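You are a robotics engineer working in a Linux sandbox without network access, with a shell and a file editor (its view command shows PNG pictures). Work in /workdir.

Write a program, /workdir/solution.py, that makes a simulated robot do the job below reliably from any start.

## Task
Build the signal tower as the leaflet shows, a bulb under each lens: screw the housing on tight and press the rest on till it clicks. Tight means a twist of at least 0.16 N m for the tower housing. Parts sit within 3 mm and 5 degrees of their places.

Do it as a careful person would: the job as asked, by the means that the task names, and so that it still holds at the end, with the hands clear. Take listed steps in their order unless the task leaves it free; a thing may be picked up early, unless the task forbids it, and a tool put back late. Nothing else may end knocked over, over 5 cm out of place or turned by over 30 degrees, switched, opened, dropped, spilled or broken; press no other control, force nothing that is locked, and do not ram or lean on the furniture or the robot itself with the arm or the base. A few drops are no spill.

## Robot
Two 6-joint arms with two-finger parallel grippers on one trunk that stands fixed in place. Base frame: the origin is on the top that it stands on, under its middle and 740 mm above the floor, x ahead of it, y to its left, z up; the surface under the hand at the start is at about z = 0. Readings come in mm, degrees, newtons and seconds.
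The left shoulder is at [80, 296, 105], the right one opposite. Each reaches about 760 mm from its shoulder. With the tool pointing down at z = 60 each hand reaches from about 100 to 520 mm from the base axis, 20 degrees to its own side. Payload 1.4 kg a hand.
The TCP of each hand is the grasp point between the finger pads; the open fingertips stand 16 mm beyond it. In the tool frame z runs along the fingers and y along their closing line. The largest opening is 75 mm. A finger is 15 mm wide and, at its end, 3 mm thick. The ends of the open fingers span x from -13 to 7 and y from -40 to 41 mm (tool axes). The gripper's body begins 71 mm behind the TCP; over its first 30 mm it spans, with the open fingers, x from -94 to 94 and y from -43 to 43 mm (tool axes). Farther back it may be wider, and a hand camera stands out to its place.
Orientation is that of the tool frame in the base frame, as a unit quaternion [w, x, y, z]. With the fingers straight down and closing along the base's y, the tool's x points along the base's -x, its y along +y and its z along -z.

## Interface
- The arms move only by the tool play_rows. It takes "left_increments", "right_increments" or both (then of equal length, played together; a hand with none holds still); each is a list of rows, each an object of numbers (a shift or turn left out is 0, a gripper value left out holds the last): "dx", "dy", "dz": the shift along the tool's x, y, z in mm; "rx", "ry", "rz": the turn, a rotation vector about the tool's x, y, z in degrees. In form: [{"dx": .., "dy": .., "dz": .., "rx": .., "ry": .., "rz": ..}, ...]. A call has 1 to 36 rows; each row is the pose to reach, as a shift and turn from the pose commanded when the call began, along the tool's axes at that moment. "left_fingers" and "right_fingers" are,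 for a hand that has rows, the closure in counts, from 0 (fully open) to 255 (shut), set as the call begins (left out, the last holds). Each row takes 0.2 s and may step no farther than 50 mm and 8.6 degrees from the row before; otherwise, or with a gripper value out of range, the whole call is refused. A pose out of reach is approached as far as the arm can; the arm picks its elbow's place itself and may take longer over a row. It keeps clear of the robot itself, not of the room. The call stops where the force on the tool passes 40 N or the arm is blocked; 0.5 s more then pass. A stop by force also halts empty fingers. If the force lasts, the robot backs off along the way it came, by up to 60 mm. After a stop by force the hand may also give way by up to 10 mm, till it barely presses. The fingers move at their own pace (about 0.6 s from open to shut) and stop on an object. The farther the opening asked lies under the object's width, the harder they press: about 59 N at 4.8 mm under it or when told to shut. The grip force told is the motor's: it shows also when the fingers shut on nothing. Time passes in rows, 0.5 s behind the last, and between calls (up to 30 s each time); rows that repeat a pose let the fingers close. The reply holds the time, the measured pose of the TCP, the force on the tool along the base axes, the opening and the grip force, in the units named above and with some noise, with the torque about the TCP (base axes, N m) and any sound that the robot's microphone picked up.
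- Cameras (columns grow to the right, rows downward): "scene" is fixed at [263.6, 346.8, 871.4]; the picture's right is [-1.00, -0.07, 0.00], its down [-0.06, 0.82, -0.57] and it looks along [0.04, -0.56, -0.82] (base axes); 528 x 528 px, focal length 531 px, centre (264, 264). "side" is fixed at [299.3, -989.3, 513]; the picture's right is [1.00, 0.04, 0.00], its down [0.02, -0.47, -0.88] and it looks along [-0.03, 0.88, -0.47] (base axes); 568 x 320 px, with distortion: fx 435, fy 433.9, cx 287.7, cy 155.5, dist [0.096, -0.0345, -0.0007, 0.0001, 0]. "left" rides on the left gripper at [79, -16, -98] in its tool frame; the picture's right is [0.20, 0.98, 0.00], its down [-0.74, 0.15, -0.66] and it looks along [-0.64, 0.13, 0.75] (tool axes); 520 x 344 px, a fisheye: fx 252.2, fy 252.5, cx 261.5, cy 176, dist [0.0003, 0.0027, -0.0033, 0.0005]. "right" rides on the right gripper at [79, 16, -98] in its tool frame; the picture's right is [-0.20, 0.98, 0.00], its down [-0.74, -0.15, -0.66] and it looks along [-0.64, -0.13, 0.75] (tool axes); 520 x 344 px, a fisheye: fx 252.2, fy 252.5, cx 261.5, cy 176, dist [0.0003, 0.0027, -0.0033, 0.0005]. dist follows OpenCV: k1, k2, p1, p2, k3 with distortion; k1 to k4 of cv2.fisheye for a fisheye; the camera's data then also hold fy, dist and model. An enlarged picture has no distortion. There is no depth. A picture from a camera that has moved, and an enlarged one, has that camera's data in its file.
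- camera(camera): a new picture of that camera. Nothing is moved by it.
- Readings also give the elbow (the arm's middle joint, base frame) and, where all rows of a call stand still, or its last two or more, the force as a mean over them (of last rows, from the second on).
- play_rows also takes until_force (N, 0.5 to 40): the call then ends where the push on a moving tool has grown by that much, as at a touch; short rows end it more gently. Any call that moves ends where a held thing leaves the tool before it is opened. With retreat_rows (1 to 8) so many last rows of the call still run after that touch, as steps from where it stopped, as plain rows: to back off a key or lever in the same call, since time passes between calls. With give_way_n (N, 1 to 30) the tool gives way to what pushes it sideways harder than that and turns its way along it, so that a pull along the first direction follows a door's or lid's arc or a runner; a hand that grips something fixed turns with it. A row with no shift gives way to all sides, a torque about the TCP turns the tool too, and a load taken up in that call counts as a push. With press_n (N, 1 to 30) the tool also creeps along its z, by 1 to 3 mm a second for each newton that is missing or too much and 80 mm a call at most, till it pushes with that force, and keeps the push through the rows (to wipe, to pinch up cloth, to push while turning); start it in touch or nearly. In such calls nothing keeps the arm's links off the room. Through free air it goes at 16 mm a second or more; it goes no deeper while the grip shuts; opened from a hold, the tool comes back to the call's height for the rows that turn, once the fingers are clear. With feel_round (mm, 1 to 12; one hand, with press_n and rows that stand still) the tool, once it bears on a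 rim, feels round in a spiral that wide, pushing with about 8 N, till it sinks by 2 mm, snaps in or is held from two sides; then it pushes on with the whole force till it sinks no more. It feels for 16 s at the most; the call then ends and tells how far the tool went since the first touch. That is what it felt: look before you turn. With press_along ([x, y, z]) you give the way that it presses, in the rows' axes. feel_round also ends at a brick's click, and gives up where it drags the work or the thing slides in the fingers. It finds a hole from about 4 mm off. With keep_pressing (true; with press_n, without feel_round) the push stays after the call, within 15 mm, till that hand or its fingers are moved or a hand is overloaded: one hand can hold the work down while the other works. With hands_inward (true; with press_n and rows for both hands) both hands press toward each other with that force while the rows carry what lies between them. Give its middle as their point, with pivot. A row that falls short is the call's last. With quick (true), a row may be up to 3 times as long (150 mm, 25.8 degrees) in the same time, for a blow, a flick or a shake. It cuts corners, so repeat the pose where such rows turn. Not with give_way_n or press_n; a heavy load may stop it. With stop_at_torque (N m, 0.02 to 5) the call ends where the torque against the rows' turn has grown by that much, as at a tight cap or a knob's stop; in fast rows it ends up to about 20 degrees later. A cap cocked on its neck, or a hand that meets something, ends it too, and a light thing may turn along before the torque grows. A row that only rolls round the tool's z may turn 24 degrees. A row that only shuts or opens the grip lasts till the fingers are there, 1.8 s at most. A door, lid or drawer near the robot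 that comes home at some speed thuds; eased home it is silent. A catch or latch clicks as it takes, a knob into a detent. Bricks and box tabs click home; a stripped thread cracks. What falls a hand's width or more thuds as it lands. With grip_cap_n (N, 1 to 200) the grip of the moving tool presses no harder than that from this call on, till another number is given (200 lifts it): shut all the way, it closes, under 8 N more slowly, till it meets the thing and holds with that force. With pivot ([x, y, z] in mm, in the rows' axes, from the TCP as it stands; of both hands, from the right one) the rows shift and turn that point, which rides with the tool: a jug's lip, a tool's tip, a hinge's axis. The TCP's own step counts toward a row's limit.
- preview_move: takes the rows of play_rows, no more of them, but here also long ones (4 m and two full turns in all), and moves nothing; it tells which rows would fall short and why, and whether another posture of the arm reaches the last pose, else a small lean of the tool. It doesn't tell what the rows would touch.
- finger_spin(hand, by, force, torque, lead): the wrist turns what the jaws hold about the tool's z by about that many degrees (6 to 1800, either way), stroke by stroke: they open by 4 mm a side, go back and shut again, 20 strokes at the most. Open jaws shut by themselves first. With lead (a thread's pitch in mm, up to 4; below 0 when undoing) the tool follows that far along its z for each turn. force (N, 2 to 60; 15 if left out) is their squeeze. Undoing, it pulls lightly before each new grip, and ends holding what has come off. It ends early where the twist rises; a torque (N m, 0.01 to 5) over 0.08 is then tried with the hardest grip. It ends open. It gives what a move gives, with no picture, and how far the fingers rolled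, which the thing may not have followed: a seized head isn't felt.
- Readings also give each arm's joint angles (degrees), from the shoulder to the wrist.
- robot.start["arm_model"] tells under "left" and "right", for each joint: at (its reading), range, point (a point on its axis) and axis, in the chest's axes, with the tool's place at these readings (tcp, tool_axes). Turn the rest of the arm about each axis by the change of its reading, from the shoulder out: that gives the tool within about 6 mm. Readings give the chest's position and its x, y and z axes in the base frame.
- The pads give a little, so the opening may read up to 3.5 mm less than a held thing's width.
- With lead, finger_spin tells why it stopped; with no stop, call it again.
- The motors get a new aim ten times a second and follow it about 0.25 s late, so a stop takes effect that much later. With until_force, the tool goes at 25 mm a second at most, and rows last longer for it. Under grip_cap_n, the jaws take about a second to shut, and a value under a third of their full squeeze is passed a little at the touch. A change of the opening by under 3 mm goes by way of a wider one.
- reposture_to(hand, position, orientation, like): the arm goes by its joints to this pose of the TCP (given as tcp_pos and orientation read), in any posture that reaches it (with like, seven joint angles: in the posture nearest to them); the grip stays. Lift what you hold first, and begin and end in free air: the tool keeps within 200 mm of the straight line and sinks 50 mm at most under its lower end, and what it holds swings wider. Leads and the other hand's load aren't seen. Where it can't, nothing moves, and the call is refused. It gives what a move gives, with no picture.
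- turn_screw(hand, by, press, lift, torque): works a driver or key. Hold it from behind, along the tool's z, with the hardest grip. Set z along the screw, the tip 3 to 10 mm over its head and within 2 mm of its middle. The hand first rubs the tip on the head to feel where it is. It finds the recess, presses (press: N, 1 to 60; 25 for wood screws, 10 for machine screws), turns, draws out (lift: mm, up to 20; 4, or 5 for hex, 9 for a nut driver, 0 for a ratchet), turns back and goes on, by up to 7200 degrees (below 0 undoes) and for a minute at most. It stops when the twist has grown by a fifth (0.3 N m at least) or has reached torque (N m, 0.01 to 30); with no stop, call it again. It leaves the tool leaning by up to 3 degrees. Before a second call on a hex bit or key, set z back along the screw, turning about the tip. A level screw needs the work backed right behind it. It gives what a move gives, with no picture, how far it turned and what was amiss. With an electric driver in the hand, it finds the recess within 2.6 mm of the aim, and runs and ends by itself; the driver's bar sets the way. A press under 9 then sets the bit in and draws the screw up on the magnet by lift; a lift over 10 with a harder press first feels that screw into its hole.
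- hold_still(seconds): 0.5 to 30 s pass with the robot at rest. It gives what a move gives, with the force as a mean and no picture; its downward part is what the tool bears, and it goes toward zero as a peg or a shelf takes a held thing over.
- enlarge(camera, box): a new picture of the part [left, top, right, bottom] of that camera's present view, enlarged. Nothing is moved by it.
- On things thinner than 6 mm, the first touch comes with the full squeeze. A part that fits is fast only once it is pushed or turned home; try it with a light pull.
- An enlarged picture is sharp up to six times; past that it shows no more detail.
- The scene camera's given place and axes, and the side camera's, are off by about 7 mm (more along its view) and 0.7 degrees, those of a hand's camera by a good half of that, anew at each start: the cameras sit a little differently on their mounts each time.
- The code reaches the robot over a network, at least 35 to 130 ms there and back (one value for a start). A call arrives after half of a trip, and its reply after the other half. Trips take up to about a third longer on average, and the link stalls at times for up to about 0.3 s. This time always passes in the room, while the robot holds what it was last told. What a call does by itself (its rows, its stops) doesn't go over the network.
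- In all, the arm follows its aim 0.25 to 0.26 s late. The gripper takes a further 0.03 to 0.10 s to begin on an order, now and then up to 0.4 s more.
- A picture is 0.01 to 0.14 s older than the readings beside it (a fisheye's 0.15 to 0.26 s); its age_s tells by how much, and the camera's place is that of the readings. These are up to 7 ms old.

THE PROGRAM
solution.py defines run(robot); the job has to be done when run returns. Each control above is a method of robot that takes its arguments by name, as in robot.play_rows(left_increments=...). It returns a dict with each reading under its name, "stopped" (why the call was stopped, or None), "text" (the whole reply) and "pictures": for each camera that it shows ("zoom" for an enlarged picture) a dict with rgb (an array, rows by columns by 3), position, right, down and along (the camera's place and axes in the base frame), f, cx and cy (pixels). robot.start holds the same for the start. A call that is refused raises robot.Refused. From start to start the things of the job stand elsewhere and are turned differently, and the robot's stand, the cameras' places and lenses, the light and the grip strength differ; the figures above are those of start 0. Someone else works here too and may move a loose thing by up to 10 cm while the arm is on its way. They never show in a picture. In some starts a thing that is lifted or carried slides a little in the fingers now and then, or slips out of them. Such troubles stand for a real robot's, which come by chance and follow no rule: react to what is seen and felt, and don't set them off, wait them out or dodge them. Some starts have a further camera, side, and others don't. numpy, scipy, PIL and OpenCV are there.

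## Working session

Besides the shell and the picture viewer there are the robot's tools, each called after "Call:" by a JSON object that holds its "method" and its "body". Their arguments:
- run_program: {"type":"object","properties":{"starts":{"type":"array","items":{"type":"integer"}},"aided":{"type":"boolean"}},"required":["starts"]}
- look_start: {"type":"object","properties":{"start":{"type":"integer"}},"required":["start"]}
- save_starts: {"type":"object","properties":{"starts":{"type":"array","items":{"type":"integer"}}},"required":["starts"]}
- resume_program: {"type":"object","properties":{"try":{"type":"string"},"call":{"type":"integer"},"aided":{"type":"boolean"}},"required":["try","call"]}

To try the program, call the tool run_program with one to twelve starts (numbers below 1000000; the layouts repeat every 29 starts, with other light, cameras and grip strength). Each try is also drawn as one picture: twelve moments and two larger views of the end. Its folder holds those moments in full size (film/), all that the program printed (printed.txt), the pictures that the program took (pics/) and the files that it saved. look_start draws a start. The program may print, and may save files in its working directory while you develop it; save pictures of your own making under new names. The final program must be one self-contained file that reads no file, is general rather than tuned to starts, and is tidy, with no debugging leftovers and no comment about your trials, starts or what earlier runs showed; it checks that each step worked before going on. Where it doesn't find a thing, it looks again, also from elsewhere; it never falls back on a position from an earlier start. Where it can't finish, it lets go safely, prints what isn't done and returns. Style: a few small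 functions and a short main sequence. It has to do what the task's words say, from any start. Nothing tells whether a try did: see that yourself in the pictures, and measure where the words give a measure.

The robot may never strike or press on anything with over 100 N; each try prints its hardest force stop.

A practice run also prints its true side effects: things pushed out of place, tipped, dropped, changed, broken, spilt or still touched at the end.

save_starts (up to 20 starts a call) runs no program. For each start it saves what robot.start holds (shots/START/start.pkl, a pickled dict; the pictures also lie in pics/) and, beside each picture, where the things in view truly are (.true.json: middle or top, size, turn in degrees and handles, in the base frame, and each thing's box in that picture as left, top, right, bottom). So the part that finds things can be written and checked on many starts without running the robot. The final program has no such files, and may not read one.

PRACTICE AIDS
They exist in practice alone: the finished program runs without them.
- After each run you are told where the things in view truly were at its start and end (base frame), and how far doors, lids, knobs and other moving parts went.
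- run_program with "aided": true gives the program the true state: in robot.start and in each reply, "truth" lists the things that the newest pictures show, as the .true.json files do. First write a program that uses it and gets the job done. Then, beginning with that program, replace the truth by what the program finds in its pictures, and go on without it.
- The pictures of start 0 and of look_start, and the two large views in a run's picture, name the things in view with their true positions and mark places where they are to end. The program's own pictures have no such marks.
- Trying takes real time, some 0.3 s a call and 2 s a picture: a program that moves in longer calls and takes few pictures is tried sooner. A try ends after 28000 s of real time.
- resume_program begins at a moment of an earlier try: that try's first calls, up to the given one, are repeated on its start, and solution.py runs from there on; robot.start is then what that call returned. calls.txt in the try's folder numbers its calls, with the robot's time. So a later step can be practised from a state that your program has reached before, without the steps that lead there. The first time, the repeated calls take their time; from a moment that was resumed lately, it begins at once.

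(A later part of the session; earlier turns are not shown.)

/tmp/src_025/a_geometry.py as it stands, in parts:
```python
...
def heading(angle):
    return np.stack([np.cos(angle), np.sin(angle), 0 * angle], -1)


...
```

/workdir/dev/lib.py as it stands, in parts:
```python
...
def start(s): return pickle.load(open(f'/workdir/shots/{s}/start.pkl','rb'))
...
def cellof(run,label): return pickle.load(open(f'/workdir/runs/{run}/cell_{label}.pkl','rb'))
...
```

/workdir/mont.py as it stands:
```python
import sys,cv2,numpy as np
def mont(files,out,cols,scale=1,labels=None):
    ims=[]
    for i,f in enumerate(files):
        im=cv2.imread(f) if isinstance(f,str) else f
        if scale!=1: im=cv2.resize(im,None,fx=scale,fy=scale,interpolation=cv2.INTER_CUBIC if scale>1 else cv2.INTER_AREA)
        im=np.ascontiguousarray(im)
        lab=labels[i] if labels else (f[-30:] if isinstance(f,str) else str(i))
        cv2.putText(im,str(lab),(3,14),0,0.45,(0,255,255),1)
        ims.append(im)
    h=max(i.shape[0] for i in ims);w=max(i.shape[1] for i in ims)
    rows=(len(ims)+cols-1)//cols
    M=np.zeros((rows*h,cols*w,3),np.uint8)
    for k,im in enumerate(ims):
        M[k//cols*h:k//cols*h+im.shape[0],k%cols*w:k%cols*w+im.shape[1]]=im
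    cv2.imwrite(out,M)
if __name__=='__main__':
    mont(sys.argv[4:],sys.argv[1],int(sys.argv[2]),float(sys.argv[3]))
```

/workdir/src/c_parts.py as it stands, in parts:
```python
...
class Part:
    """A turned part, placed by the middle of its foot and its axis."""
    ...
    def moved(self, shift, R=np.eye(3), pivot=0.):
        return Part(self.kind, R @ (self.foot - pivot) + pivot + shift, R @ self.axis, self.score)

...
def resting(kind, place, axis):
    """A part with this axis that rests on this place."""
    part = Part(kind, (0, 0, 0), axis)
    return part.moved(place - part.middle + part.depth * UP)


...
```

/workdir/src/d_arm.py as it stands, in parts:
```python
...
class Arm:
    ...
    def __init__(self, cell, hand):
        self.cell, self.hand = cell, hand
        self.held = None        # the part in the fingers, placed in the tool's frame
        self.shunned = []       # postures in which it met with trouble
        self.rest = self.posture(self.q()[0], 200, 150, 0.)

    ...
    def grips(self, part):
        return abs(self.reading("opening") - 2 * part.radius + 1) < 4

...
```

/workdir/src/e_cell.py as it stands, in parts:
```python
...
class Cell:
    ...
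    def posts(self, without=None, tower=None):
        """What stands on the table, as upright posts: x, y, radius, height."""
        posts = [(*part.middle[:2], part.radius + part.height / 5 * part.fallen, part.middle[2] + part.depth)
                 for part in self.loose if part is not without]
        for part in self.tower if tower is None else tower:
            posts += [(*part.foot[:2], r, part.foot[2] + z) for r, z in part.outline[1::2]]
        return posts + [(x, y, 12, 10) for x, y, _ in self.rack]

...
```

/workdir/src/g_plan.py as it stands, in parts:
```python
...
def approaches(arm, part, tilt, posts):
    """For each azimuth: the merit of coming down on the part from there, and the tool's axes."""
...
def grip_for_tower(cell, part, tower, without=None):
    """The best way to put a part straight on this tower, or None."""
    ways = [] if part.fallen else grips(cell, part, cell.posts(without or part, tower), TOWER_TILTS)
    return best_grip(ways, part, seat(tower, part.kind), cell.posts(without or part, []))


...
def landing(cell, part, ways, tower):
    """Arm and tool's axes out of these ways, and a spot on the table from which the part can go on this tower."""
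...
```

```bash
kill -- -$(cat /tmp/bash_jobs.1000/40ab3cdb964b/pid); cd /workdir/src; cat e_cell.py f_task.py g_plan.py
```

```text
# ---------------------------------------------------------------- the work place

class Cell:
    """What is known of the work place: parts, leaflet, and the calibration of arms and cameras."""

    def __init__(self, robot):
        self.robot, self.reply = robot, robot.start
        self.whole = {name: View(name, picture) for name, picture in robot.start["pictures"].items()}
        self.spreads = {name: ARM_SPREAD if name in MOUNT else FIXED_SPREAD for name in self.whole}
        self.errors = {name: 0 * spread for name, spread in self.spreads.items()}
        self.arms = [Arm(self, hand) for hand in SHOULDER]
        self.tcp_seen = {}
        self.sightings = {name: [] for name in self.whole}
        self.loose, self.tower = [], []
        self.leaflet = self.wall = self.cluttered = None
        self.rack, self.heard = [], ""
        self.focus = np.array([350., 0, 0])     # where a search begins

    def call(self, control, **options):
        """Use a control, and note what is heard."""
        try:
            reply = getattr(self.robot, control)(**options)
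        except self.robot.Refused as refusal:
            raise Trouble(f"{control} was refused: {refusal}") from refusal
        self.heard += "".join(line for line in reply["text"].splitlines() if line.startswith("heard"))
        return reply

    def act(self, control, **options):
        """Make a move, and tell why it stopped."""
        self.reply = self.call(control, **options)
        return self.reply["stopped"]

    def posts(self, without=None, tower=None):
        """What stands on the table, as upright posts: x, y, radius, height."""
        posts = [(*part.middle[:2], part.radius + part.height / 5 * part.fallen, part.middle[2] + part.depth)
                 for part in self.loose if part is not without]
        for part in self.tower if tower is None else tower:
            posts += [(*part.foot[:2], r, part.foot[2] + z) for r, z in part.outline[1::2]]
        return posts + [(x, y, 12, 10) for x, y, _ in self.rack]

    def map_ground(self, views):
        """Tell the bare grey table from the blue rack and from what lies beyond the table's edge."""
        places = (grid(660, 15) + [380, 0, 5]).reshape(-1, 3)
        count, hue = 1e-6, 0
        for view in views:
            pixels = view.correct(self.errors[view.name]).project(places)
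            colours = view.colours(pixels)
            seen = view.inside(pixels) & (colours.max(1) > np.log(65))
            count, hue = count + seen, hue + seen[:, None] * (colours - colours.mean(1, keepdims=True))
        hue = hue / count[:, None]
        hue -= np.median(hue[count > 2], 0)
        self.cluttered = places[(count < 1) | (np.linalg.norm(hue, axis=1) > .15)]
        blue = places[hue @ HUES["blue"] > .45]
        self.rack = [place for place in blue if all(np.linalg.norm(place - p.foot) > 38 for p in self.loose)]

    def missing(self):
        return Counter(["base", *ORDER]) - Counter(part.kind for part in self.loose + self.tower)

    def place_leaflet(self, views):
        score, pose = find_leaflet([view.correct(self.errors[view.name]) for view in views])
        print("leaflet", score, pose)
        if score > 4.5:
            self.leaflet, self.wall = pose, find_wall(views, pose)
            print("wall", self.wall)

    def look(self, name, point=None, span=None):
        """A new picture, enlarged to the span (mm) round the point if one is given."""
        if point is None:
            self.whole[name] = View(name, self.call("camera", camera=name)["pictures"][name])
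            return self.whole[name].correct(self.errors[name])
        whole = self.aimed(name)
        half = np.clip(span * whole.scale(point), whole.size[0] / 12, whole.size.min() / 2)
        middle = np.clip(whole.project(point), half, whole.size - half)
        reply = self.call("enlarge", camera=name, box=[*map(float, middle - half), *map(float, middle + half)])
        return View(name, reply["pictures"]["zoom"]).correct(self.errors[name])

    def aimed(self, name):
        """The camera's whole view as it stands now; its picture may be old."""
        view = copy(self.whole[name])
        for arm in self.arms:
            if arm.hand == name:
                tcp, R = arm.read_pose()
                view.told = tcp + R @ MOUNT[name][0], R @ MOUNT[name][1]
        return view.correct(self.errors[name])

    def hidden(self, point, eye):
        """Whether the robot, the leaflet or the tower stands between the eye and the point."""
        ray = np.linspace(point, eye, 80)
        if any(part.holds(ray).any() for part in self.tower[1:]):
            return True
        if self.leaflet is not None:
            normals, offsets = leaflet_faces(self.leaflet)
            if np.any((ray @ normals.T - offsets).max(-1) < -5):
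                return True
        for arm in self.arms:
            middles, radii = arm.balls(arm.q(), FULL_OPENING)
            inside = np.linalg.norm(ray[:, None] - middles, axis=-1) < radii * .7
            if np.any(inside & ~inside[-1]):
                return True
        return min(np.hypot(*(point[:2] - at[:2])) for at in (STAND[0], *SHOULDER.values())) < 55

    def detect(self, view, middle=(350, 0, 0), span=850):
        """The upright parts that the view shows on the table, within the span of the middle."""
        places = (grid(span, span / 40) + middle).reshape(-1, 3)
        places = places[view.inside(view.project(places + 15 * UP)) & (np.abs(places[:, 0] - 380) < 500)]
        places = places[view.focal[0] > .4 * np.linalg.norm(places - view.eye, axis=1)]
        if not len(places):
            return []
        area = (places.min(0) + places.max(0)) / 2, np.ptp(places, axis=0).max() / 2 + 50
        found = []
        fitting = [part for shape in SHAPES if shape != "housing" for part in candidates(view, shape, *area)]
        for part in sorted(fitting, key=lambda part: -part.score):
            part.kind = kind_of(view, part)
            if part.kind and not any(map(part.overlaps, found)) and not self.hidden(part.foot + part.height * UP, view.eye):
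                found.append(part)
        return found

    def suspects(self, view, kind, places):
        """What may be a part of this kind at these places, however it lies, and is not in the map; the likeliest first."""
        places = [place for place in places if gaps_to(self.posts(), place + 10 * UP).min() > -2 or place[2] > 0]
        found = [any_pose(view, kind, place, self.tower) for place in places if not self.hidden(place + 25 * UP, view.eye)]
        return sorted((part for part in found if part.score > .52 and not any(map(part.overlaps, self.loose))),
                      key=lambda part: -part.score)

    def note(self, view, seen, spot, height=0.):
        """Keep a sighting of a fitted part that stands at this height over the spot."""
        distance, scale = np.linalg.norm(seen.middle - view.eye), view.scale(seen.middle)
        blur = (.3 + .5 / scale) / (2 * seen.radius)
        spread = np.r_[[np.hypot(.6 / scale, .4 + distance / 500)] * 2, np.hypot(blur * distance, .8)]
        weights = frame_about(unit(seen.middle - view.eye) @ view.axes, np.array([1., 0, 0])) / spread
        self.sightings[view.name].append((*view.told, (seen.middle - view.eye) @ view.axes, weights, seen.axis @ view.axes,
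                                          1 / (.015 + 2 * blur), height + seen.height / 2, spot))

    def calibrate(self):
        """Find the errors of arms and cameras, and the parts' places, that best explain all sightings."""
        spots = list({id(s[-1]): s[-1] for sightings in self.sightings.values() for s in sightings}.values())
        tables = {name: [*map(np.array, list(zip(*sightings))[:-1]), [spots.index(s[-1]) for s in sightings]]
                  for name, sightings in self.sightings.items() if sightings}
        cuts = np.cumsum([len(spread) for spread in self.spreads.values()])

        def unpack(x):
            *pieces, places = np.split(x, cuts)
            errors = {name: piece * spread for piece, (name, spread) in zip(pieces, self.spreads.items())}
            return errors, np.c_[places.reshape(-1, 2), np.zeros(len(spots))]

        def misses(x):
            errors, places = unpack(x)
            out = [x[:cuts[-1]]]
            for hand, tcp in self.tcp_seen.items():
                expected = (-MOUNT[hand][0] @ MOUNT[hand][1] - errors[hand][:3]) @ rotation(errors[hand][3:6])
                out.append((expected - tcp) / [.3, .3, .8])
            for name, (place, axes, local, weights, axis, firmness, height, index) in tables.items():
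                eye, axes = true_camera(name, errors[name], place, axes)
                offsets = (places[index] + height[:, None] * UP - eye)[:, None] @ axes - local[:, None]
                miss = np.c_[(offsets @ weights)[:, 0], np.cross(axes[:, 2], axis) * firmness[:, None]]
                out.append((miss / (1 + dot(miss, miss)[:, None] / 25) ** .35).ravel())
            return np.concatenate(out)

        first = [self.errors[name] / spread for name, spread in self.spreads.items()] + [spot.foot[:2] for spot in spots]
        self.errors, places = unpack(least_squares(misses, np.concatenate(first), ftol=1e-4, max_nfev=25).x)
        for spot, place in zip(spots, places):
            spot.foot = place
        for part in self.tower[1:]:
            part.foot[:2] = self.tower[0].foot[:2]

    def revise(self, view, seen):
        """Calibrate, and give the parts seen in the view their places by the new calibration."""
        eye, axes = view.eye, view.axes
        self.calibrate()
        view.correct(self.errors[view.name])
        return [part.moved(view.eye - eye, view.axes @ axes.T, eye) for part in seen]

    def learn(self, view, found):
        """Enter the found parts in the map, and calibrate by those that it already holds."""
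        new = []
        practised = len({id(s[-1]) for s in self.sightings[view.name]}) > 2
        for part in found:
            seen = fit(view, [part], lean=3)[0][0]
            if not self.match(view, seen, part, 28 if practised else 0 if part.kind == "bulb" else 90):
                new.append(seen)
        for seen in self.revise(view, new):
            ray = seen.middle - view.eye
            part = Part(seen.kind, (view.eye + ray * (seen.height / 2 - view.eye[2]) / ray[2]) * [1, 1, 0], UP, seen.score)
            if not self.match(view, seen, part, 22) and part.score > .68 and not any(map(part.overlaps, self.tower)):
                if all(p.score < part.score for p in self.loose if p.overlaps(part)):
                    self.loose = [p for p in self.loose if not p.overlaps(part)] + [part]
                    self.note(view, seen, part)

    def match(self, view, seen, part, gate):
        """Count the sighting for the nearest known part of its kind, if that lies within the gate."""
        known = [(np.linalg.norm(p.foot - part.foot), p) for p in self.loose + self.tower[:1] if p.kind == part.kind]
        distance, spot = min(known, key=lambda k: k[0], default=(np.inf, None))
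        if distance < gate:
            spot.score = max(spot.score, part.score)
            self.note(view, seen, spot)
        return distance < gate

    def first_sight(self, view):
        """Before it is calibrated a wrist may sag by some degrees: take the sag that shows the parts best."""
        def trial(sag):
            return self.detect(view.correct(self.errors[view.name] + np.radians(sag) * np.eye(len(ARM_SPREAD))[9]))
        sag, found = max(((sag, trial(sag)) for sag in (0, -3, 3, -6, 6)), key=lambda t: sum(p.score ** 4 for p in t[1]))
        view.correct(self.errors[view.name] + np.radians(sag) * np.eye(len(ARM_SPREAD))[9])
        return found

    def study(self, view, *area):
        unpractised = view.name in MOUNT and len(self.sightings[view.name]) < 2
        self.learn(view, self.first_sight(view) if unpractised else self.detect(view, *area))

# ---------------------------------------------------------------- looking round

def lookouts(arm, pans, radius=200, height=150, tilt=0.):
    """The hand camera's views from those postures of a sweep round the arm's first axis that are free."""
    for pan in pans:
        q = arm.posture(pan, radius, height, tilt)
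        if arm.leeway(q) > 0 and arm.clearance(q, FULL_OPENING, arm.cell.posts()) > 15:
            with suppress(NoWay):
                arm.travel(q, opening=FULL_OPENING)
                yield arm.cell.look(arm.hand)


def comb(cell, name):
    """A camera's view in enlarged pieces."""
    whole = cell.aimed(name)
    places = (grid(800, 50) + [350, 0, 10]).reshape(-1, 3)
    reach = np.min([np.linalg.norm(places - shoulder, axis=1) for shoulder in SHOULDER.values()], 0)
    places = places[whole.inside(whole.project(places)) & (places[:, 0] > -10) & (reach < 820)]
    places = places[np.linalg.norm(places - whole.eye, axis=1) < 4 * whole.focal[0]]
    places = np.array([place for place in places if not cell.hidden(place, whole.eye)])
    while len(places) > 3:
        neighbours = (np.linalg.norm(places[:, None] - places, axis=-1) < 150).sum(1)
        best = np.argmax(neighbours * np.exp(-np.linalg.norm(places - cell.focus, axis=1) / 200))
        view = cell.look(name, places[best], 170)
        yield view
        covered = np.all(np.abs(view.project(places) / view.size - .5) < .43, 1)
        places = places[~covered & (np.arange(len(places)) != best)]


def outlooks(cell):
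    """Ever more views of the table, from near and far, with each hand and with the fixed cameras."""
    arms = sorted(cell.arms, key=lambda arm: np.linalg.norm(SHOULDER[arm.hand] - cell.focus))
    for closely, lookout in ((False, ()), (True, ()), (True, (400, 200, .45))):
        for arm in arms:
            x, y, _ = cell.focus - SHOULDER[arm.hand]
            pans = np.arctan2(y, x) + np.radians([0, 40, -40, 80, -80][:5 if closely else 3 if arm is arms[0] else 1])
            arm.other.travel(arm.other.rest)
            for view in lookouts(arm, pans[np.abs(pans) < 1.9], *lookout):
                yield view
                yield from comb(cell, arm.hand) if closely else []
        for name in [name for name in cell.whole if name not in MOUNT and not closely]:
            yield from comb(cell, name)


def choose_rest(arm):
    """Let the arm rest as far outward as the room allows."""
    for pan in np.radians([50, 25]) * np.sign(SHOULDER[arm.hand][1]):
        q = arm.posture(pan, 200, 150, 0.)
        if arm.cell.leaflet is not None and arm.clearance(np.linspace(arm.rest, q, 8), FULL_OPENING, []).min() > 20:
            arm.rest = q
            return


def survey(cell):
    """Draw the arms back, calibrate them, and map the leaflet and the parts."""
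    firsts = dict(cell.whole)
    for arm in cell.arms:
        arm.travel(arm.rest)
    views = [cell.look(name) for name in sorted(cell.whole, key=lambda name: name in MOUNT)]
    cell.tcp_seen = {hand: find_tcp([firsts[hand], cell.whole[hand]]) for hand in MOUNT}
    for view in views:
        cell.study(view)
    cell.place_leaflet(views)
    for arm in cell.arms:
        for view in lookouts(arm, np.radians([-40, -80]) * np.sign(SHOULDER[arm.hand][1])):
            views.append(view)
            cell.study(view)
        arm.travel(arm.rest)
    cell.place_leaflet(views + [firsts[hand] for hand in MOUNT])
    for arm in cell.arms:
        choose_rest(arm)
    cell.focus = np.mean([cell.focus, *(part.foot for part in cell.loose)], 0)
    more = outlooks(cell)
    while cell.missing() and (view := next(more, None)):
        cell.study(view)
    if "base" in cell.missing():
        raise Trouble("the base was not found")
    cell.tower = [max((part for part in cell.loose if part.kind == "base"), key=lambda part: part.score)]
    cell.loose = [part for part in cell.loose if part.kind != "base"]
    cell.map_ground(views)

# ---------------------------------------------------------------- choosing grips

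TIP = np.array([0., 0., 12.])       # the point between the fingertips that a part's axis runs through
GRIP_HEIGHT = {"cap": 7.5, "buzzer": 13}
SOCKET_DEPTH = 6.6
TOWER_TILTS = np.radians([0, 8, 15, 22, 28, 35])
TILTS = np.r_[np.radians([-30, -20, -10]), TOWER_TILTS, np.radians([42, 50])]
AZIMUTHS = np.radians(np.arange(0, 360, 10))


def gape(part):
    return min(2 * part.radius + 22, FULL_OPENING)


def grip_point(part):
    return part.foot + GRIP_HEIGHT.get(part.kind, 18) * part.axis + 2 * part.fallen * UP


def seat(tower, kind):
    """A part of this kind in its place on top of the tower."""
    top = [part for part in tower if part.kind != "bulb"][-1]
    return Part(kind, top.foot + top.axis * (top.height - SOCKET_DEPTH if kind == "bulb" else top.outline[2, 1] + .2), top.axis)


def headroom(part):
    """How far the hand rises to get its fingertips well over the part."""
    return part.middle[2] + part.depth - grip_point(part)[2] + 22


def steadiest(axis):
    """For a part held with this axis: the tool's tilt that puts it down steadily and most upright, and how well."""
    tilts = np.linspace(TILTS[0], TILTS[-1], 81)
    leans = angle_between((tool_axes(0, tilts) @ axis[..., None, :, None])[..., 0], UP)
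    faults = leans + 3 * np.abs((leans + 45) % 90 - 45)
    return tilts[faults.argmin(-1)], faults.min(-1)


def approaches(arm, part, tilt, posts):
    """For each azimuth: the merit of coming down on the part from there, and the tool's axes."""
    along = np.arctan2(part.axis[1], part.axis[0]) + np.array([0, np.pi])
    R = tool_axes(AZIMUTHS if abs(part.axis[2]) > .7 else along, tilt)
    q = arm.solve(grip_point(part) - R @ TIP + np.linspace(0, headroom(part), 3)[:, None, None] * UP, R)
    leeway = arm.leeway(q).min(0)
    merits, free = np.full(len(R), -np.inf), leeway > 0
    if free.any():
        gaps = arm.clearance(q[:, free], gape(part), posts, planning=True).min(0)
        sight_lines = np.linspace(grip_point(part) + R[free] @ (MOUNT[arm.hand][0] - TIP) + 15 * UP, part.middle, 10)
        costs = 40 / np.maximum(gaps, .01) + 15 / leeway[free] + 2 * q[0, free, 5] ** 2 + 8 * (tilt - .38) ** 2
        costs += 6 * np.any(gaps_to(posts, sight_lines) < 4, (0, 2)) + steadiest(part.axis @ R[free])[1] / 2
        costs += sum(20 * np.exp(-10 * dot(q[1, free] - bad, q[1, free] - bad)) for bad in arm.shunned)
        merits[free] = np.where(gaps > 2.5, -costs, -np.inf)
    return merits, R


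def grips(cell, part, posts, tilts=TILTS):
    """The ways to take a part, the best first: merit, arm and the tool's axes."""
    ways = []
    for arm in cell.arms:
        for merits, R in (approaches(arm, part, tilt, posts) for tilt in tilts):
            ways.append((merits.max(), arm, R[merits.argmax()]))
    return sorted((way for way in ways if way[0] > -np.inf), key=lambda way: -way[0])


def delivery(arm, axis, target, posts):
    """The best way to bring a part held with this axis to the target: its merit and the tool's axes."""
    tilt, fault = steadiest(axis)
    merits, R = approaches(arm, target, tilt, posts)
    for tilt in TILTS[[0, -1]] if fault > 85 else []:       # it will not stand yet: leave room to turn it on
        merits += approaches(arm, target.moved(-7 * UP), tilt, posts)[0] / 3
    return merits.max(), R[merits.argmax()]


def best_grip(ways, part, target, posts):
    """Of these ways to take a part, the best to bring it to the target with, or None."""
    ways = [(merit + delivery(arm, part.axis @ R, target, posts)[0], arm, R) for merit, arm, R in ways]
    return max((way for way in ways if way[0] > -np.inf), key=lambda way: way[0], default=None)


def grip_for_tower(cell, part, tower, without=None):
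    """The best way to put a part straight on this tower, or None."""
    ways = [] if part.fallen else grips(cell, part, cell.posts(without or part, tower), TOWER_TILTS)
    return best_grip(ways, part, seat(tower, part.kind), cell.posts(without or part, []))


def free_spots(cell, part):
    """Places of bare table with room round them, the nearest and roomiest first."""
    spots = (grid(480, 30) + [330, 0, 0]).reshape(-1, 3)
    spots = spots[cKDTree(cell.cluttered).query(spots)[0] > part.radius + 20]
    spots = spots[np.linalg.norm(spots - cell.tower[0].foot, axis=1) > 135]
    posts = np.array([*cell.posts(part), *STAND, *FEET])
    room = (np.linalg.norm(spots[:, None, :2] - posts[:, :2], axis=-1) - posts[:, 2]).min(1) - part.radius
    order = np.argsort(np.linalg.norm(spots - part.foot, axis=1) - 4 * np.minimum(room, 60))
    return spots[order[room[order] > 22]]


def landing(cell, part, ways, tower):
    """Arm and tool's axes out of these ways, and a spot on the table from which the part can go on this tower."""
    plans = []
    for spot in free_spots(cell, part) if ways else []:
        target = Part(part.kind, spot)
        way = best_grip(ways[:8], part, target, cell.posts(part))
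        onward = way and grip_for_tower(cell, target, tower, part)
        if onward:
            plans.append((way[0] + onward[0] - len(plans) / 4, *way[1:], target))
        if len(plans) == (24 if part.fallen else 8):
            break
    if not plans:
        raise NoWay(f"the {part.kind} at {part.foot[:2].round()} cannot be brought within reach of the tower")
    return max(plans, key=lambda plan: plan[0])[1:]


def widest_stroke(cell):
    """The arm and the tool's axes for the widest free clockwise turn of the housing, up to half a turn."""
    strokes = []
    for arm in cell.arms:
        for tilt in TOWER_TILTS:
            merits, R = (np.concatenate([a, a])[::-1] for a in approaches(arm, cell.tower[1], tilt, cell.posts(tower=[])))
            for count in range(4, 20):
                worst = np.lib.stride_tricks.sliding_window_view(merits, count).min(1)
                strokes.append((worst.max() + 1.5 * count - 20 * tilt, arm, R[worst.argmax():][:count]))
    merit, arm, R = max(strokes, key=lambda stroke: stroke[0])
    if merit == -np.inf:
        raise NoWay("there is no room to turn the housing")
    return arm, R


def in_turn(cell, kind):
    """The loose parts of a kind: a fallen one first, then those near the tower, before it grows in their way."""
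    parts = sorted((part for part in cell.loose if part.kind == kind), key=lambda part: -part.score)
    wanted = ORDER[len(cell.tower) - 1:].count(kind)
    return sorted(parts[:wanted], key=lambda part: (not part.fallen, np.linalg.norm(part.foot - cell.tower[0].foot)))
```

```bash
cd /workdir/src; cat h_steps.py; cat ../dev/t49.py; cat ../dev/devrun.py; cat ../dev/logwrap.py
```

```text
# ---------------------------------------------------------------- handling the parts

def fair_score(part):
    return .45 if part.kind == "bulb" else .54


def sight(cell, arm, part, span):
    """The hand camera's view, and the part as it shows within the span of where it should be, or None."""
    others = [p for p in cell.loose + cell.tower if p is not part and np.hypot(*(p.foot - part.foot)[:2]) < 170]
    for _ in range(2):
        view = cell.look(arm.hand, part.middle, 60)
        (seen,), score = locate(view, [part], span, 3, others)
        print("  sight", part.kind, seen.foot - part.foot, round(score, 2), kind_of(view, seen))
        if score > fair_score(part):
            return view, seen
        cell.act("hold_still", seconds=1)
    return view, None


def measure(cell, arm, part):
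    """The part as a close look shows it; one that stands on the table also serves to calibrate."""
    view, seen = sight(cell, arm, part, 15)
    if not seen:
        raise Trouble(f"the {part.kind} is not where it was")
    if seen.axis[2] > .99 and abs(part.foot[2]) < 2.5:
        cell.note(view, seen, part)
        seen, = cell.revise(view, [seen])
    return seen.settled()


def hover(arm, part, R, opening):
    arm.other.travel(arm.other.rest)
    arm.travel(arm.solve(grip_point(part) - R @ TIP + headroom(part) * UP, R), opening=opening)


def examine(cell, kind, place):
    """Look closely at a place, and enter the part in the map if it is there."""
    above = Part(kind, place + 20 * UP)
    for _, arm, R in grips(cell, above, cell.posts())[:1]:
        before = {arm: arm.q(), arm.other: arm.other.q()}
        hover(arm, above, R, FULL_OPENING)
        view = cell.look(arm.hand, place + 15 * UP, 65)
        found = cell.suspects(view, kind, [place] + blobs(view, kind, place, 35 * (place[2] == 0))[:2])[:1]
        print("  examine", kind, place, [(p.middle, p.axis, p.score) for p in found])
        cell.loose += [part for part in found if part.score > fair_score(part) + .07]
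        for arm in before if kind in cell.missing() else []:
            arm.travel(before[arm])


def search(cell, kind):
    """Find a part that was moved or has fallen, be it on top of the tower."""
    if np.hypot(*(cell.focus - cell.tower[0].foot)[:2]) < 45:
        examine(cell, kind, seat(cell.tower, kind).foot + 3 * UP)
    more, tried = outlooks(cell), [cell.focus + 9e3]
    while kind in cell.missing() and (view := next(more, None)):
        found = [part for part in cell.detect(view) if part.kind == kind and not any(map(part.overlaps, cell.loose))]
        found += cell.suspects(view, kind, blobs(view, kind, cell.focus, 200 + 20 * min(len(tried), 10))[:10])[:2]
        print("  search", view.name, [(p.middle.round(), round(p.score, 2)) for p in found])
        for place in [part.middle * [1, 1, 0] for part in found]:
            if kind in cell.missing() and np.sum(np.linalg.norm(tried - place, axis=1) < 25) < 1:
                tried.append(place)
                examine(cell, kind, place)


def descend(arm, part, R):
    """Bring the open fingers down on either side of the part."""
    arm.move(grip_point(part) - R @ TIP + (headroom(part) - 6) * UP, R, 3)
    arm.move(grip_point(part) - R @ TIP, R, 2, 10)


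def fetch(cell, arm, part, R):
    """Take a part with the tool's axes as given."""
    hover(arm, part, R, gape(part))
    cell.loose.remove(part)
    cell.focus = part.middle * [1, 1, 0]
    part = measure(cell, arm, part)
    descend(arm, part.moved(8 * UP), R)
    part = (sight(cell, arm, part, 7)[1] or part).settled()
    arm.move(grip_point(part) - R @ TIP, R, 1.5, 10)
    arm.play([{}] * 3, opening=0)
    arm.hold(part.pointing(unit(part.axis - R[:, 1] * (part.axis @ R[:, 1]))))
    cell.heard = ""
    check_grip(arm)
    arm.rise(headroom(part))
    inspect_load(arm, cell.look(arm.hand, arm.load().middle, 55))


def check_grip(arm):
    if not arm.grips(arm.held):
        raise Trouble(f"the {arm.held.kind} is not in the fingers")


def inspect_load(arm, view, others=()):
    """Measure how the held part sits: it may have slid along the fingers or turned between them."""
    check_grip(arm)
    tcp, R = arm.pose()
    (part,), score = locate(view, [arm.load()], 8, 2, others)
    for angle in np.radians([-10, 10, -20, 20]) if score < fair_score(part) + .04 else []:
        (trial,), merit = locate(view, [arm.load().moved(0, rotation(angle * R[:, 1]), tcp + R @ TIP)], 8, 4, others)
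        if merit - .06 > score:
            part, score = trial, merit - .06
    if score > fair_score(part) - .06:
        arm.hold(part)
    print("  held", arm.held.foot, arm.held.axis, round(score, 2), arm.reading("opening"))


def let_go(arm):
    """Open the fingers and lift them clear of the part."""
    part, arm.held = arm.load(), None
    arm.play([{}] * 3, opening=gape(part))
    arm.rise(headroom(part))


def held_over(arm, place, R):
    """The TCP at which, with these axes, the held part just touches this place."""
    part = arm.held.moved(0, R)
    return place + part.depth * UP - part.middle


def carry(arm, target, height, posts):
    """Bring the held part this high above its target."""
    merit, R = delivery(arm, arm.held.axis, target, posts)
    if merit == -np.inf:
        raise NoWay(f"the {arm.hand} hand cannot bring the {target.kind} there")
    arm.travel(arm.solve(held_over(arm, target.foot + height * UP, R), R))


def set_down(cell, arm, target):
    """Put the held part on the table, as near to upright as the hand can."""
    carry(arm, target, 25, cell.posts())
    inspect_load(arm, cell.look(arm.hand, arm.load().middle, 55))
    x, y, _ = arm.pose()[1][:, 1]
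    R = tool_axes(np.arctan2(-x, y), steadiest(arm.held.axis)[0])
    arm.shift(held_over(arm, target.foot + 6 * UP, R), R)
    arm.press(3)
    part = arm.load()
    axis = unit(part.axis * ([0, 0, 1] if abs(part.axis[2]) > .7 else [1, 1, 0]))
    cell.loose.append(resting(part.kind, part.middle * [1, 1, 0], axis))
    let_go(arm)


def ferry(cell, part, tower):
    """Move a part to a spot from which it can go on this tower, and turn a fallen one toward upright."""
    arm, R, target = landing(cell, part, grips(cell, part, cell.posts(part)), tower)
    print("ferry", part.kind, part.foot, part.axis, target.foot, arm.hand, np.degrees(steadiest(R[2])[0]).round(), np.degrees(steadiest(part.axis @ R)[0]).round())
    fetch(cell, arm, part, R)
    set_down(cell, arm, target)


def take(cell, kind):
    """Get a part of this kind into a hand that can put it on the tower."""
    for least_merit in (-16, -20, -25, -30, -np.inf):
        if kind in cell.missing():
            search(cell, kind)
        if kind in cell.missing():
            raise NoWay(f"a {kind} was not found")
        parts = in_turn(cell, kind)
        for part in [] if parts[0].fallen else parts:
            way = grip_for_tower(cell, part, cell.tower)
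            if way and way[0] > least_merit:
                print("take", kind, part.foot, way[1].hand, np.degrees(steadiest(way[2][2])[0]).round(), round(way[0], 1))
                fetch(cell, way[1], part, way[2])
                return way[1]
        with suppress(NoWay):
            ferry(cell, parts[0], cell.tower)
    raise NoWay(f"no hand can bring the {kind} to the tower")


# ---------------------------------------------------------------- building the tower

def upright_at(arm, foot):
    """The tool's pose that brings the held part upright to this place."""
    (tcp, R), part = arm.pose(), arm.load()
    turn = rotation(np.cross(part.axis, UP))
    return foot + turn @ (tcp - part.foot), turn @ R


def see_seat(cell, arm, span=5, learn=False):
    """Measure the held part and the top of the tower in one picture; gives the held part's seat as seen."""
    top = cell.tower[-2:]
    view = cell.look(arm.hand, (arm.load().middle + top[-1].middle) / 2, 65)
    inspect_load(arm, view, top)
    seen, score = locate(view, top, span, 1, [arm.load()])
    print("  tower", seen[-1].foot - top[-1].foot, seen[-1].axis, round(score, 2))
    if score < .4:
        raise Trouble("the top of the tower does not show")
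    if learn:
        widest = max((-1, 0), key=lambda i: top[i].radius)
        cell.note(view, seen[widest], cell.tower[0], top[widest].foot[2])
    return seat(seen, arm.held.kind)


def align(cell, arm, gap):
    """Steer the held part by sight until it hangs upright over its seat, this far above it."""
    for _ in range(4):
        goal = see_seat(cell, arm).foot + gap * UP
        miss = goal - arm.load().foot
        print("  miss", miss, round(angle_between(arm.load().axis, UP), 1))
        if np.hypot(*miss[:2]) < 1.2 and abs(miss[2]) < 3 and angle_between(arm.load().axis, UP) < 2.5:
            return
        arm.shift(*upright_at(arm, goal), 8)


def bring_to_tower(cell, arm):
    """Bring the held part to just above where it begins to engage."""
    target = seat(cell.tower, arm.held.kind)
    top = cell.tower[-1].foot[2] + cell.tower[-1].height - target.foot[2]
    carry(arm, target, top + 15, cell.posts(tower=[]))
    target = see_seat(cell, arm, 11, learn=True)
    if np.hypot(*(target.foot - arm.load().foot)[:2]) > 3:
        arm.shift(*upright_at(arm, target.foot + (top + 12) * UP))
    gap = 16 if target.kind == "housing" else 11
    arm.shift(*upright_at(arm, target.foot + gap * UP), 10)
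    cell.calibrate()
    align(cell, arm, gap)


def press_home(cell, arm):
    """Press the held part down till it clicks, or the housing till it rests on its thread; tells whether it did."""
    for options in ({"force": 8, "rows": 12}, {"force": 15, "feel_round": 4}):
        arm.press(**options)
        miss = arm.load().foot - seat(cell.tower, arm.held.kind).foot
        print("  pressed", cell.heard, arm.reading("force"), miss)
        miss = -see_seat(cell, arm).foot + arm.load().foot
        print("  snapped" if "snap" in cell.heard else "  stuck", arm.held.kind, miss, len(cell.robot.log) - 1)
        if "snap" in cell.heard or arm.held.kind == "housing" and miss[2] < 8:
            return True
    return False


def add(cell, kind):
    """Put the next part on the tower."""
    arm = take(cell, kind)
    for _ in range(2):
        bring_to_tower(cell, arm)
        if press_home(cell, arm):
            cell.tower.append(seat(cell.tower, kind))
            return let_go(arm)
        arm.rise(20)
    raise Trouble(f"the {kind} did not go home")


def turn_housing(arm, stroke):
    """One stroke there and back; tells whether the twist rose to tight, and after how many degrees."""
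    arm.play([{}] * 3, opening=0)
    check_grip(arm)
    before, tight = arm.pose()[1], False
    try:
        arm.follow(np.vstack([arm.q(), stroke[1:]]), stop_at_torque=.25, press_n=3)
    except Trouble as stop:
        tight = "torque grew" in str(stop)
    turn = angle_between(before[:, 1], arm.pose()[1][:, 1])
    print("  stroke", round(turn), tight, arm.reading("ft_torque"), arm.reading("force"), arm.load().foot)
    arm.play([{}] * 3, opening=2 * arm.held.radius + 14)
    arm.follow(np.vstack([arm.q(), stroke[min(int(turn / 10), len(stroke) - 1)::-1]]))
    return tight, turn


def tighten(cell):
    """Screw the housing down till it stops by its twist, and does so again at once."""
    base, housing = cell.tower
    arm, R = widest_stroke(cell)
    print("tighten", arm.hand, len(R), angle_between(R[0, :, 2], -UP))
    hover(arm, housing, R[0], gape(housing))
    housing = seat([measure(cell, arm, base)], "housing")
    descend(arm, housing.moved(2 * UP), R[0])
    arm.hold(housing)
    stroke, stops = arm.solve(grip_point(housing) + 2 * UP - R @ TIP, R), 0
    for _ in range(150 // (len(R) - 1) + 3):
        tight, turn = turn_housing(arm, stroke)
        stops = tight * (1 + stops * (turn < 20))
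        if stops == 2:
            break
    let_go(arm)
    view = cell.look(arm.hand, housing.middle, 65)
    scores = [locate(view, [base, cell.tower[1].moved(gap * UP)], 5, 1)[1] for gap in (0, 4)]
    print("  gap", scores)
    if stops < 2 or scores[1] > scores[0] + .025:
        raise Trouble("the housing did not get tight")


def clear_site(cell):
    """Move aside the parts that the growing tower would block."""
    tower, waiting = cell.tower[:1], {kind: in_turn(cell, kind) for kind in ORDER}
    for kind in ORDER:
        part = waiting[kind].pop(0) if waiting[kind] else None
        if part and len(tower) > 1 and np.linalg.norm(part.foot - tower[0].foot) < 180:
            if all(way[0] < -12 for way in grips(cell, part, cell.posts(part, tower))):
                ferry(cell, part, tower)
        tower = tower + [seat(tower, kind)]


def recover(cell):
    """After trouble: rise clear, and stand a part that is still held on the table."""
    for arm in cell.arms:
        if arm.held and not (arm.grips(arm.held) and arm.held.kind in cell.missing()):
            cell.focus, arm.held = arm.load().middle * [1, 1, 0], None
        if np.abs(arm.q() - arm.rest).max() > .1:
            arm.shunned.append(arm.q())
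            if not arm.held and arm.reading("gripper_force") > 5:
                arm.play([{}] * 3, opening=min(arm.reading("opening") + 22, FULL_OPENING))
            if arm.pose()[0][2] < 65 or arm.clearance(arm.q(), arm.reading("opening"), cell.posts()) < 5:
                with suppress(Trouble):
                    arm.rise(45)
        if arm.held:
            set_down(cell, arm, landing(cell, arm.load(), [(0, arm, arm.pose()[1])], cell.tower)[2])


def persist(cell, step, *arguments):
    """Do a step, and try it again after trouble."""
    failures = 0
    while failures < 8:
        try:
            if failures:
                recover(cell)
            return step(cell, *arguments)
        except Trouble as trouble:
            print(f"trouble: {trouble}")
            failures += 4 if isinstance(trouble, NoWay) else 1
    raise Trouble("it failed again and again")


def run(robot):
    cell = Cell(robot)
    try:
        persist(cell, survey)
        persist(cell, clear_site)
        for kind in ORDER:
            persist(cell, add, kind)
            if kind == "housing":
                persist(cell, tighten)
        print("The tower is built.")
    except Trouble as trouble:
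        print(f"Not done: {', '.join(ORDER[max(len(cell.tower) - 1, 0):])} ({trouble}).")
        with suppress(Trouble):
            recover(cell)
    for arm in cell.arms:
        with suppress(Trouble):
            arm.travel(arm.rest)
from lib import *
class Rb: start=start(2)
cell=cellof('025_start2','00'); cell.robot=Rb
for p in cell.loose+cell.tower: p.__init__(p.kind,p.foot,p.axis,p.score)
rs=np.random.RandomState(0)
for p in list(cell.loose):
    for axis in (UP,-UP,heading(rs.uniform(0,6.3))):
        part=resting(p.kind,p.foot,axis); i=cell.loose.index(p); cell.loose[i]=part; t0=time.time(); out=[]
        for _ in range(4):
            w=grip_for_tower(cell,part,cell.tower)
            if w: out.append(f'take {w[1].hand[0]}{np.degrees(steadiest(w[2][2])[0]):.0f} {w[0]:.0f}'); break
            try: arm,R,target=landing(cell,part,grips(cell,part,cell.posts(part)),cell.tower)
            except NoWay: out.append('NOWAY'); break
            m,R2=delivery(arm,part.axis@R,target,cell.posts(part)); a=R2@(part.axis@R)
            out.append(f'{arm.hand[0]}{np.degrees(steadiest(R[2])[0]):.0f}>{np.degrees(steadiest(R2[2])[0]):.0f} lean {angle_between(a,UP):.0f} {m:.0f}')
            part=cell.loose[i]=resting(p.kind,target.foot,unit(a*([0,0,1] if abs(a[2])>.7 else [1,1,0])))
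        cell.loose[i]=p; print(p.kind,p.foot[:2].round(),axis.round(1),out,f'{time.time()-t0:.0f}s')
import sys,glob,os,pickle,time,traceback,copyreg
os.environ['OMP_NUM_THREADS']='1'
sys.path.insert(0,'/workdir/dev')
for f in sorted(glob.glob('/workdir/src/*.py')): exec(compile(open(f).read(),f,'exec'))
np.set_printoptions(precision=2,suppress=True,linewidth=170)
cv2.setNumThreads(1)
from logwrap import Log
SKIP=('left_','right_','chest','t:','left joints allow','right joints allow')
def extra(r): return [l for l in r['text'].split('\n') if l.strip() and not l.startswith(SKIP)]
def checkpoint(cell,label,base=0):
    r=cell.robot; cell.robot=None
    for v in cell.whole.values(): v.blurred={}
    pickle.dump(cell,open(f'cell_{label}.pkl','wb')); cell.robot=r
    print('checkpoint',label,'call',base+len(r.log)-1)
def restore(robot,path):
    cell=pickle.load(open('/workdir/runs/'+path,'rb')); cell.robot=robot
    if 'left_tcp_pos' in robot.start: cell.reply=robot.start
    for p in cell.loose+cell.tower+[a.held for a in cell.arms if a.held]: p.__init__(p.kind,p.foot,p.axis,p.score)
    return cell
def show(cell,name='map'):
    print(name,' '.join(f"{p.kind[:4]}({p.foot[0]:.0f},{p.foot[1]:.0f}|{p.score:.2f})" for p in cell.tower+cell.loose))
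_n=[0]
def overlay(view,parts,others=(),name=None,sc=1):
    im=cv2.resize(view.rgb[...,::-1],None,fx=sc,fy=sc,interpolation=cv2.INTER_CUBIC)
    _,uv,_=visible_edges(view,parts,others)
    for u in (uv+.5)*sc-.5:
        if np.abs(u).max()<5e3: cv2.circle(im,(int(u[0]*16),int(u[1]*16)),16,(255,0,255),-1,cv2.LINE_AA,4)
    if name: cv2.imwrite(name,im)
    return im
_locate=locate; ROBOT=[None]
def locate(view,parts,span,lean,others=()):
    r=_locate(view,parts,span,lean,others)
    if DRAW:
        _n[0]+=1; overlay(view,r[0],others,f'fit_{len(ROBOT[0].log)-1 if ROBOT[0] else 0:03}_{_n[0]:03}.jpg')
    return r
DRAW=True
_run=run; _add=add; _survey=survey
T0=time.time()
def survey(cell):
    _survey(cell); show(cell); print('survey time',round(time.time()-T0),'rack',len(cell.rack)); checkpoint(cell,'00')
def add(cell,kind):
    print('==',kind,'t',round(time.time()-T0),'call',len(cell.robot.log)-1)
    _add(cell,kind); checkpoint(cell,f'{len(cell.tower)-1:02}')
_tighten=tighten
def tighten(cell):
    _tighten(cell); checkpoint(cell,'01t')
def run(robot):
    robot=ROBOT[0]=Log(robot); out=sys.stdout; sys.stdout=f=open('out.txt','w',buffering=1)
    try: _run(robot)
    finally:
        sys.stdout=out; f.close(); robot.save()
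        L=open('out.txt').read().splitlines()
        print('\n'.join([l for l in L if l.startswith(('trouble','Not done','The tower'))][-6:]),f'[{time.time()-T0:.0f}s cpu {time.process_time():.0f}]')
import pickle
class Log:
    def __init__(s,robot):
        s.robot=robot; s.start=robot.start; s.Refused=robot.Refused; s.log=[]; s.f=open('log.pks','wb'); s.add(('start',{},robot.start))
    def add(s,x): s.log.append(None); pickle.dump(x,s.f); s.f.flush()
    def __getattr__(s,n):
        def f(**k):
            if len(s.log)>650: raise SystemError('call limit')
            try: r=getattr(s.robot,n)(**k)
            except s.robot.Refused as e:
                s.add((n,k,str(e))); raise
            s.add((n,k,r)); return r
        return f
    def save(s): s.f.close()
def load(path):
    L=[]
    with open(path,'rb') as f:
        try:
            while True: L.append(pickle.load(f))
        except EOFError: return L
```

```bash
cd /workdir/dev; cat lib.py | head -60; cat > t50.py <<'E'
from lib import *
import cProfile,pstats
class Rb: start=start(2)
cell=cellof('025_start2','00'); cell.robot=Rb
for p in cell.loose+cell.tower: p.__init__(p.kind,p.foot,p.axis,p.score)
p=cell.loose[0]; print(p.kind,p.foot)
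def f():
    t0=time.time(); w=grip_for_tower(cell,p,cell.tower); print('gft',time.time()-t0)
    part=resting(p.kind,p.foot,-UP); cell.loose[0]=part
    t0=time.time(); ways=grips(cell,part,cell.posts(part)); print('grips',time.time()-t0,len(ways))
    t0=time.time(); r=landing(cell,part,ways,cell.tower); print('landing',time.time()-t0)
pr=cProfile.Profile(); pr.runcall(f); pstats.Stats(pr).sort_stats('cumtime').print_stats(18)
E
timeout 500 python3 t50.py 2>&1 | cut -c1-150 | tail -40
```

```text
import glob,sys,pickle,json,time
sys.path.insert(0,'/workdir')
from mont import mont
for f in sorted(glob.glob('/workdir/src/*.py')): exec(compile(open(f).read(),f,'exec'))
np.set_printoptions(precision=2,suppress=True,linewidth=170)
def truth(s):
    d={}
    for f in glob.glob(f'/workdir/shots/{s%29}/pics/*.true.json'):
        for t in json.load(open(f))['things']: d[(t['name'],tuple(t['centre']))]=t
    return list(d.values())
def start(s): return pickle.load(open(f'/workdir/shots/{s}/start.pkl','rb'))
def true_leaflet(s):
    t=[t for t in truth(s) if t['name']=='leaflet'][0]; a=np.radians(t['yaw'])
    return np.r_[(np.array(t['centre'])-96.5*np.cross(UP,heading(a)))[:2],a]
from logwrap import load
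import types
_m=types.ModuleType('devrun'); _m.__dict__.update(globals()); sys.modules['devrun']=_m
def cellof(run,label): return pickle.load(open(f'/workdir/runs/{run}/cell_{label}.pkl','rb'))
def logof(run): return load(f'/workdir/runs/{run}/log.pks')
def viewof(L,i,cell=None):
    n,k,r=L[i]; nm=k['camera']; v=View(nm,r['pictures'].get('zoom') or r['pictures'][nm])
    return v.correct(cell.errors[nm]) if cell else v
def overlay(view,parts,others=(),name=None,sc=1):
    im=cv2.resize(view.rgb[...,::-1],None,fx=sc,fy=sc,interpolation=cv2.INTER_CUBIC)
    _,uv,_=visible_edges(view,parts,others)
    for u in (uv+.5)*sc-.5:
        if np.abs(u).max()<5e3: cv2.circle(im,(int(u[0]*16),int(u[1]*16)),16,(255,0,255),-1,cv2.LINE_AA,4)
    if name: cv2.imwrite(name,im)
    return im
def recs(pattern='*'):
    return [r for f in sorted(glob.glob(f'/workdir/dev/rec_{pattern}.pkl')) for r in pickle.load(open(f,'rb'))]
def rview(r): return View(r['hand'],r['picture']).correct(r['error'])
def rtruth(r,p):
    nm={'housing':'tower housing','bulb':'led bulb','cap':'tower cap','buzzer':'buzzer'}.get(p.kind,'lens')
    T=[t for t in r['truth'] or [] if t['name']==nm]
    return min(T,key=lambda t:np.linalg.norm(t['centre']-p.middle),default=None)
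def crop(v,p,half=30,size=260,gain=True):
    c=v.project(p.middle); h=half*v.scale(p.middle); s=size/(2*h)
    im=cv2.warpAffine(v.rgb[...,::-1],np.array([[s,0,size/2-s*c[0]],[0,s,size/2-s*c[1]]]),(size,size),flags=cv2.INTER_CUBIC)
    return np.clip((im/np.percentile(im,98))**.7*255,0,255).astype(np.uint8) if gain else im
def scatter(sets,title,size=420):
    im=np.full((size,size,3),255,np.uint8); A=np.vstack([np.c_[x,y] for x,y,c in sets]); lo,hi=A.min(0),A.max(0)
    for x,y,c in sets:
        for p in (np.c_[x,y]-lo)/(hi-lo+1e-9)*(size-60)+30: cv2.circle(im,(int(p[0]),size-int(p[1])),2,c,-1)
    cv2.putText(im,f'{title} x {lo[0]:.0f}..{hi[0]:.0f} y {lo[1]:.0f}..{hi[1]:.0f}',(4,14),0,.42,(0,0,0)); cv2.rectangle(im,(0,0),(size-1,size-1),(0,0,0)); return im
green [172.72 454.59   0.  ]
gft 0.26913881301879883
grips 0.20144248008728027 11
Traceback (most recent call last):
  File "/workdir/dev/t50.py", line 12, in <module>
    pr=cProfile.Profile(); pr.runcall(f); pstats.Stats(pr).sort_stats('cumtime').print_stats(18)
                           ~~~~~~~~~~^^^
  File "/workdir/dev/t50.py", line 11, in f
    t0=time.time(); r=landing(cell,part,ways,cell.tower); print('landing',time.time()-t0)
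                      ~~~~~~~^^^^^^^^^^^^^^^^^^^^^^^^^^^
  File "/workdir/src/g_plan.py", line 109, in landing
    raise NoWay(f"the {part.kind} at {part.foot[:2].round()} cannot be brought within reach of the tower")
lib.NoWay: the green at [173. 455.] cannot be brought within reach of the tower
```

```bash
cd /workdir/dev; cat > t51.py <<'E'
from lib import *
class Rb: start=start(2)
cell=cellof('025_start2','00'); cell.robot=Rb
cell.leaflet=None
arm=cell.arms[0]
for tilt in np.radians([-50,-40,-30,-20,-10,0,20,35,42,50,60,70]):
    out=[]
    for r in range(100,760,30):
        p=Part('green',SHOULDER['left']*[1,1,0]+r*heading(np.array(-.2)))
        m,R=approaches(arm,p,tilt,[])
        m2,_=approaches(arm,p.moved(-7*UP),tilt,[])
        out.append(f'{np.isfinite(m).sum():2}/{np.isfinite(m2).sum():<2}')
    print(f'{np.degrees(tilt):4.0f}',' '.join(out))
print('    ',' '.join(f'{r:5}' for r in range(100,760,30)))
E
timeout 500 python3 t51.py 2>&1 | cut -c1-170 | tail -40
```

```text
 -50  0/0   0/0   0/0   0/0   0/0   0/0   0/0   0/0   0/0   0/0   0/0   0/0   0/0   0/0   0/0   0/0   0/0   0/0   0/0   0/0   0/0   0/0 
 -40  0/0   0/0   0/0   0/0   0/0   0/0   0/0   0/0   0/0   0/0   0/0   0/0   0/0   0/0   0/0   0/0   0/0   0/0   0/0   0/0   0/0   0/0 
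 -30  6/4  18/18 25/25 22/25 21/22 18/19 15/16 14/14 12/12 11/11  8/9   7/8   6/6   5/5   4/4   2/2   0/0   0/0   0/0   0/0   0/0   0/0 
 -20  2/1  16/14 25/25 28/28 27/27 27/27 21/22 17/18 15/15 12/12 10/10  8/8   6/7   4/5   3/3   0/0   0/0   0/0   0/0   0/0   0/0   0/0 
 -10  1/1   9/9  25/25 27/27 26/26 26/26 25/25 25/25 23/25 16/18 12/13  9/10  6/7   4/4   0/1   0/0   0/0   0/0   0/0   0/0   0/0   0/0 
   0  0/0   6/6  21/21 25/25 25/25 25/25 25/25 25/25 24/24 24/24 24/24 14/16  5/7   0/0   0/0   0/0   0/0   0/0   0/0   0/0   0/0   0/0 
  20  0/0   2/2  14/14 17/17 21/21 22/22 22/22 22/22 22/22 22/22 22/22 20/21 17/18 13/14  5/7   0/0   0/0   0/0   0/0   0/0   0/0   0/0 
  35  0/0   0/0  12/12 14/14 16/16 19/19 19/19 20/20 20/20 20/20 19/19 18/18 17/17 15/16 13/14 10/11  6/7   0/0   0/0   0/0   0/0   0/0 
  42  0/0   0/0   9/9  12/12 14/14 18/18 19/19 19/19 19/19 19/19 18/19 17/18 17/17 15/16 14/15 12/12  9/10  6/6   0/0   0/0   0/0   0/0 
  50  0/0   0/0   5/0   9/0  13/0  17/0  17/0  17/0  18/0  18/0  17/0  17/0  16/0  15/0  15/0  13/0  11/0   9/0   6/0   0/0   0/0   0/0 
  60  0/0   0/0   0/0   0/0   0/0   0/0   0/0   0/0   0/0   0/0   0/0   0/0   0/0   0/0   0/0   0/0   0/0   0/0   0/0   0/0   0/0   0/0 
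  70  0/0   0/0   0/0   0/0   0/0   0/0   0/0   0/0   0/0   0/0   0/0   0/0   0/0   0/0   0/0   0/0   0/0   0/0   0/0   0/0   0/0   0/0 
       100   130   160   190   220   250   280   310   340   370   400   430   460   490   520   550   580   610   640   670   700   730
```

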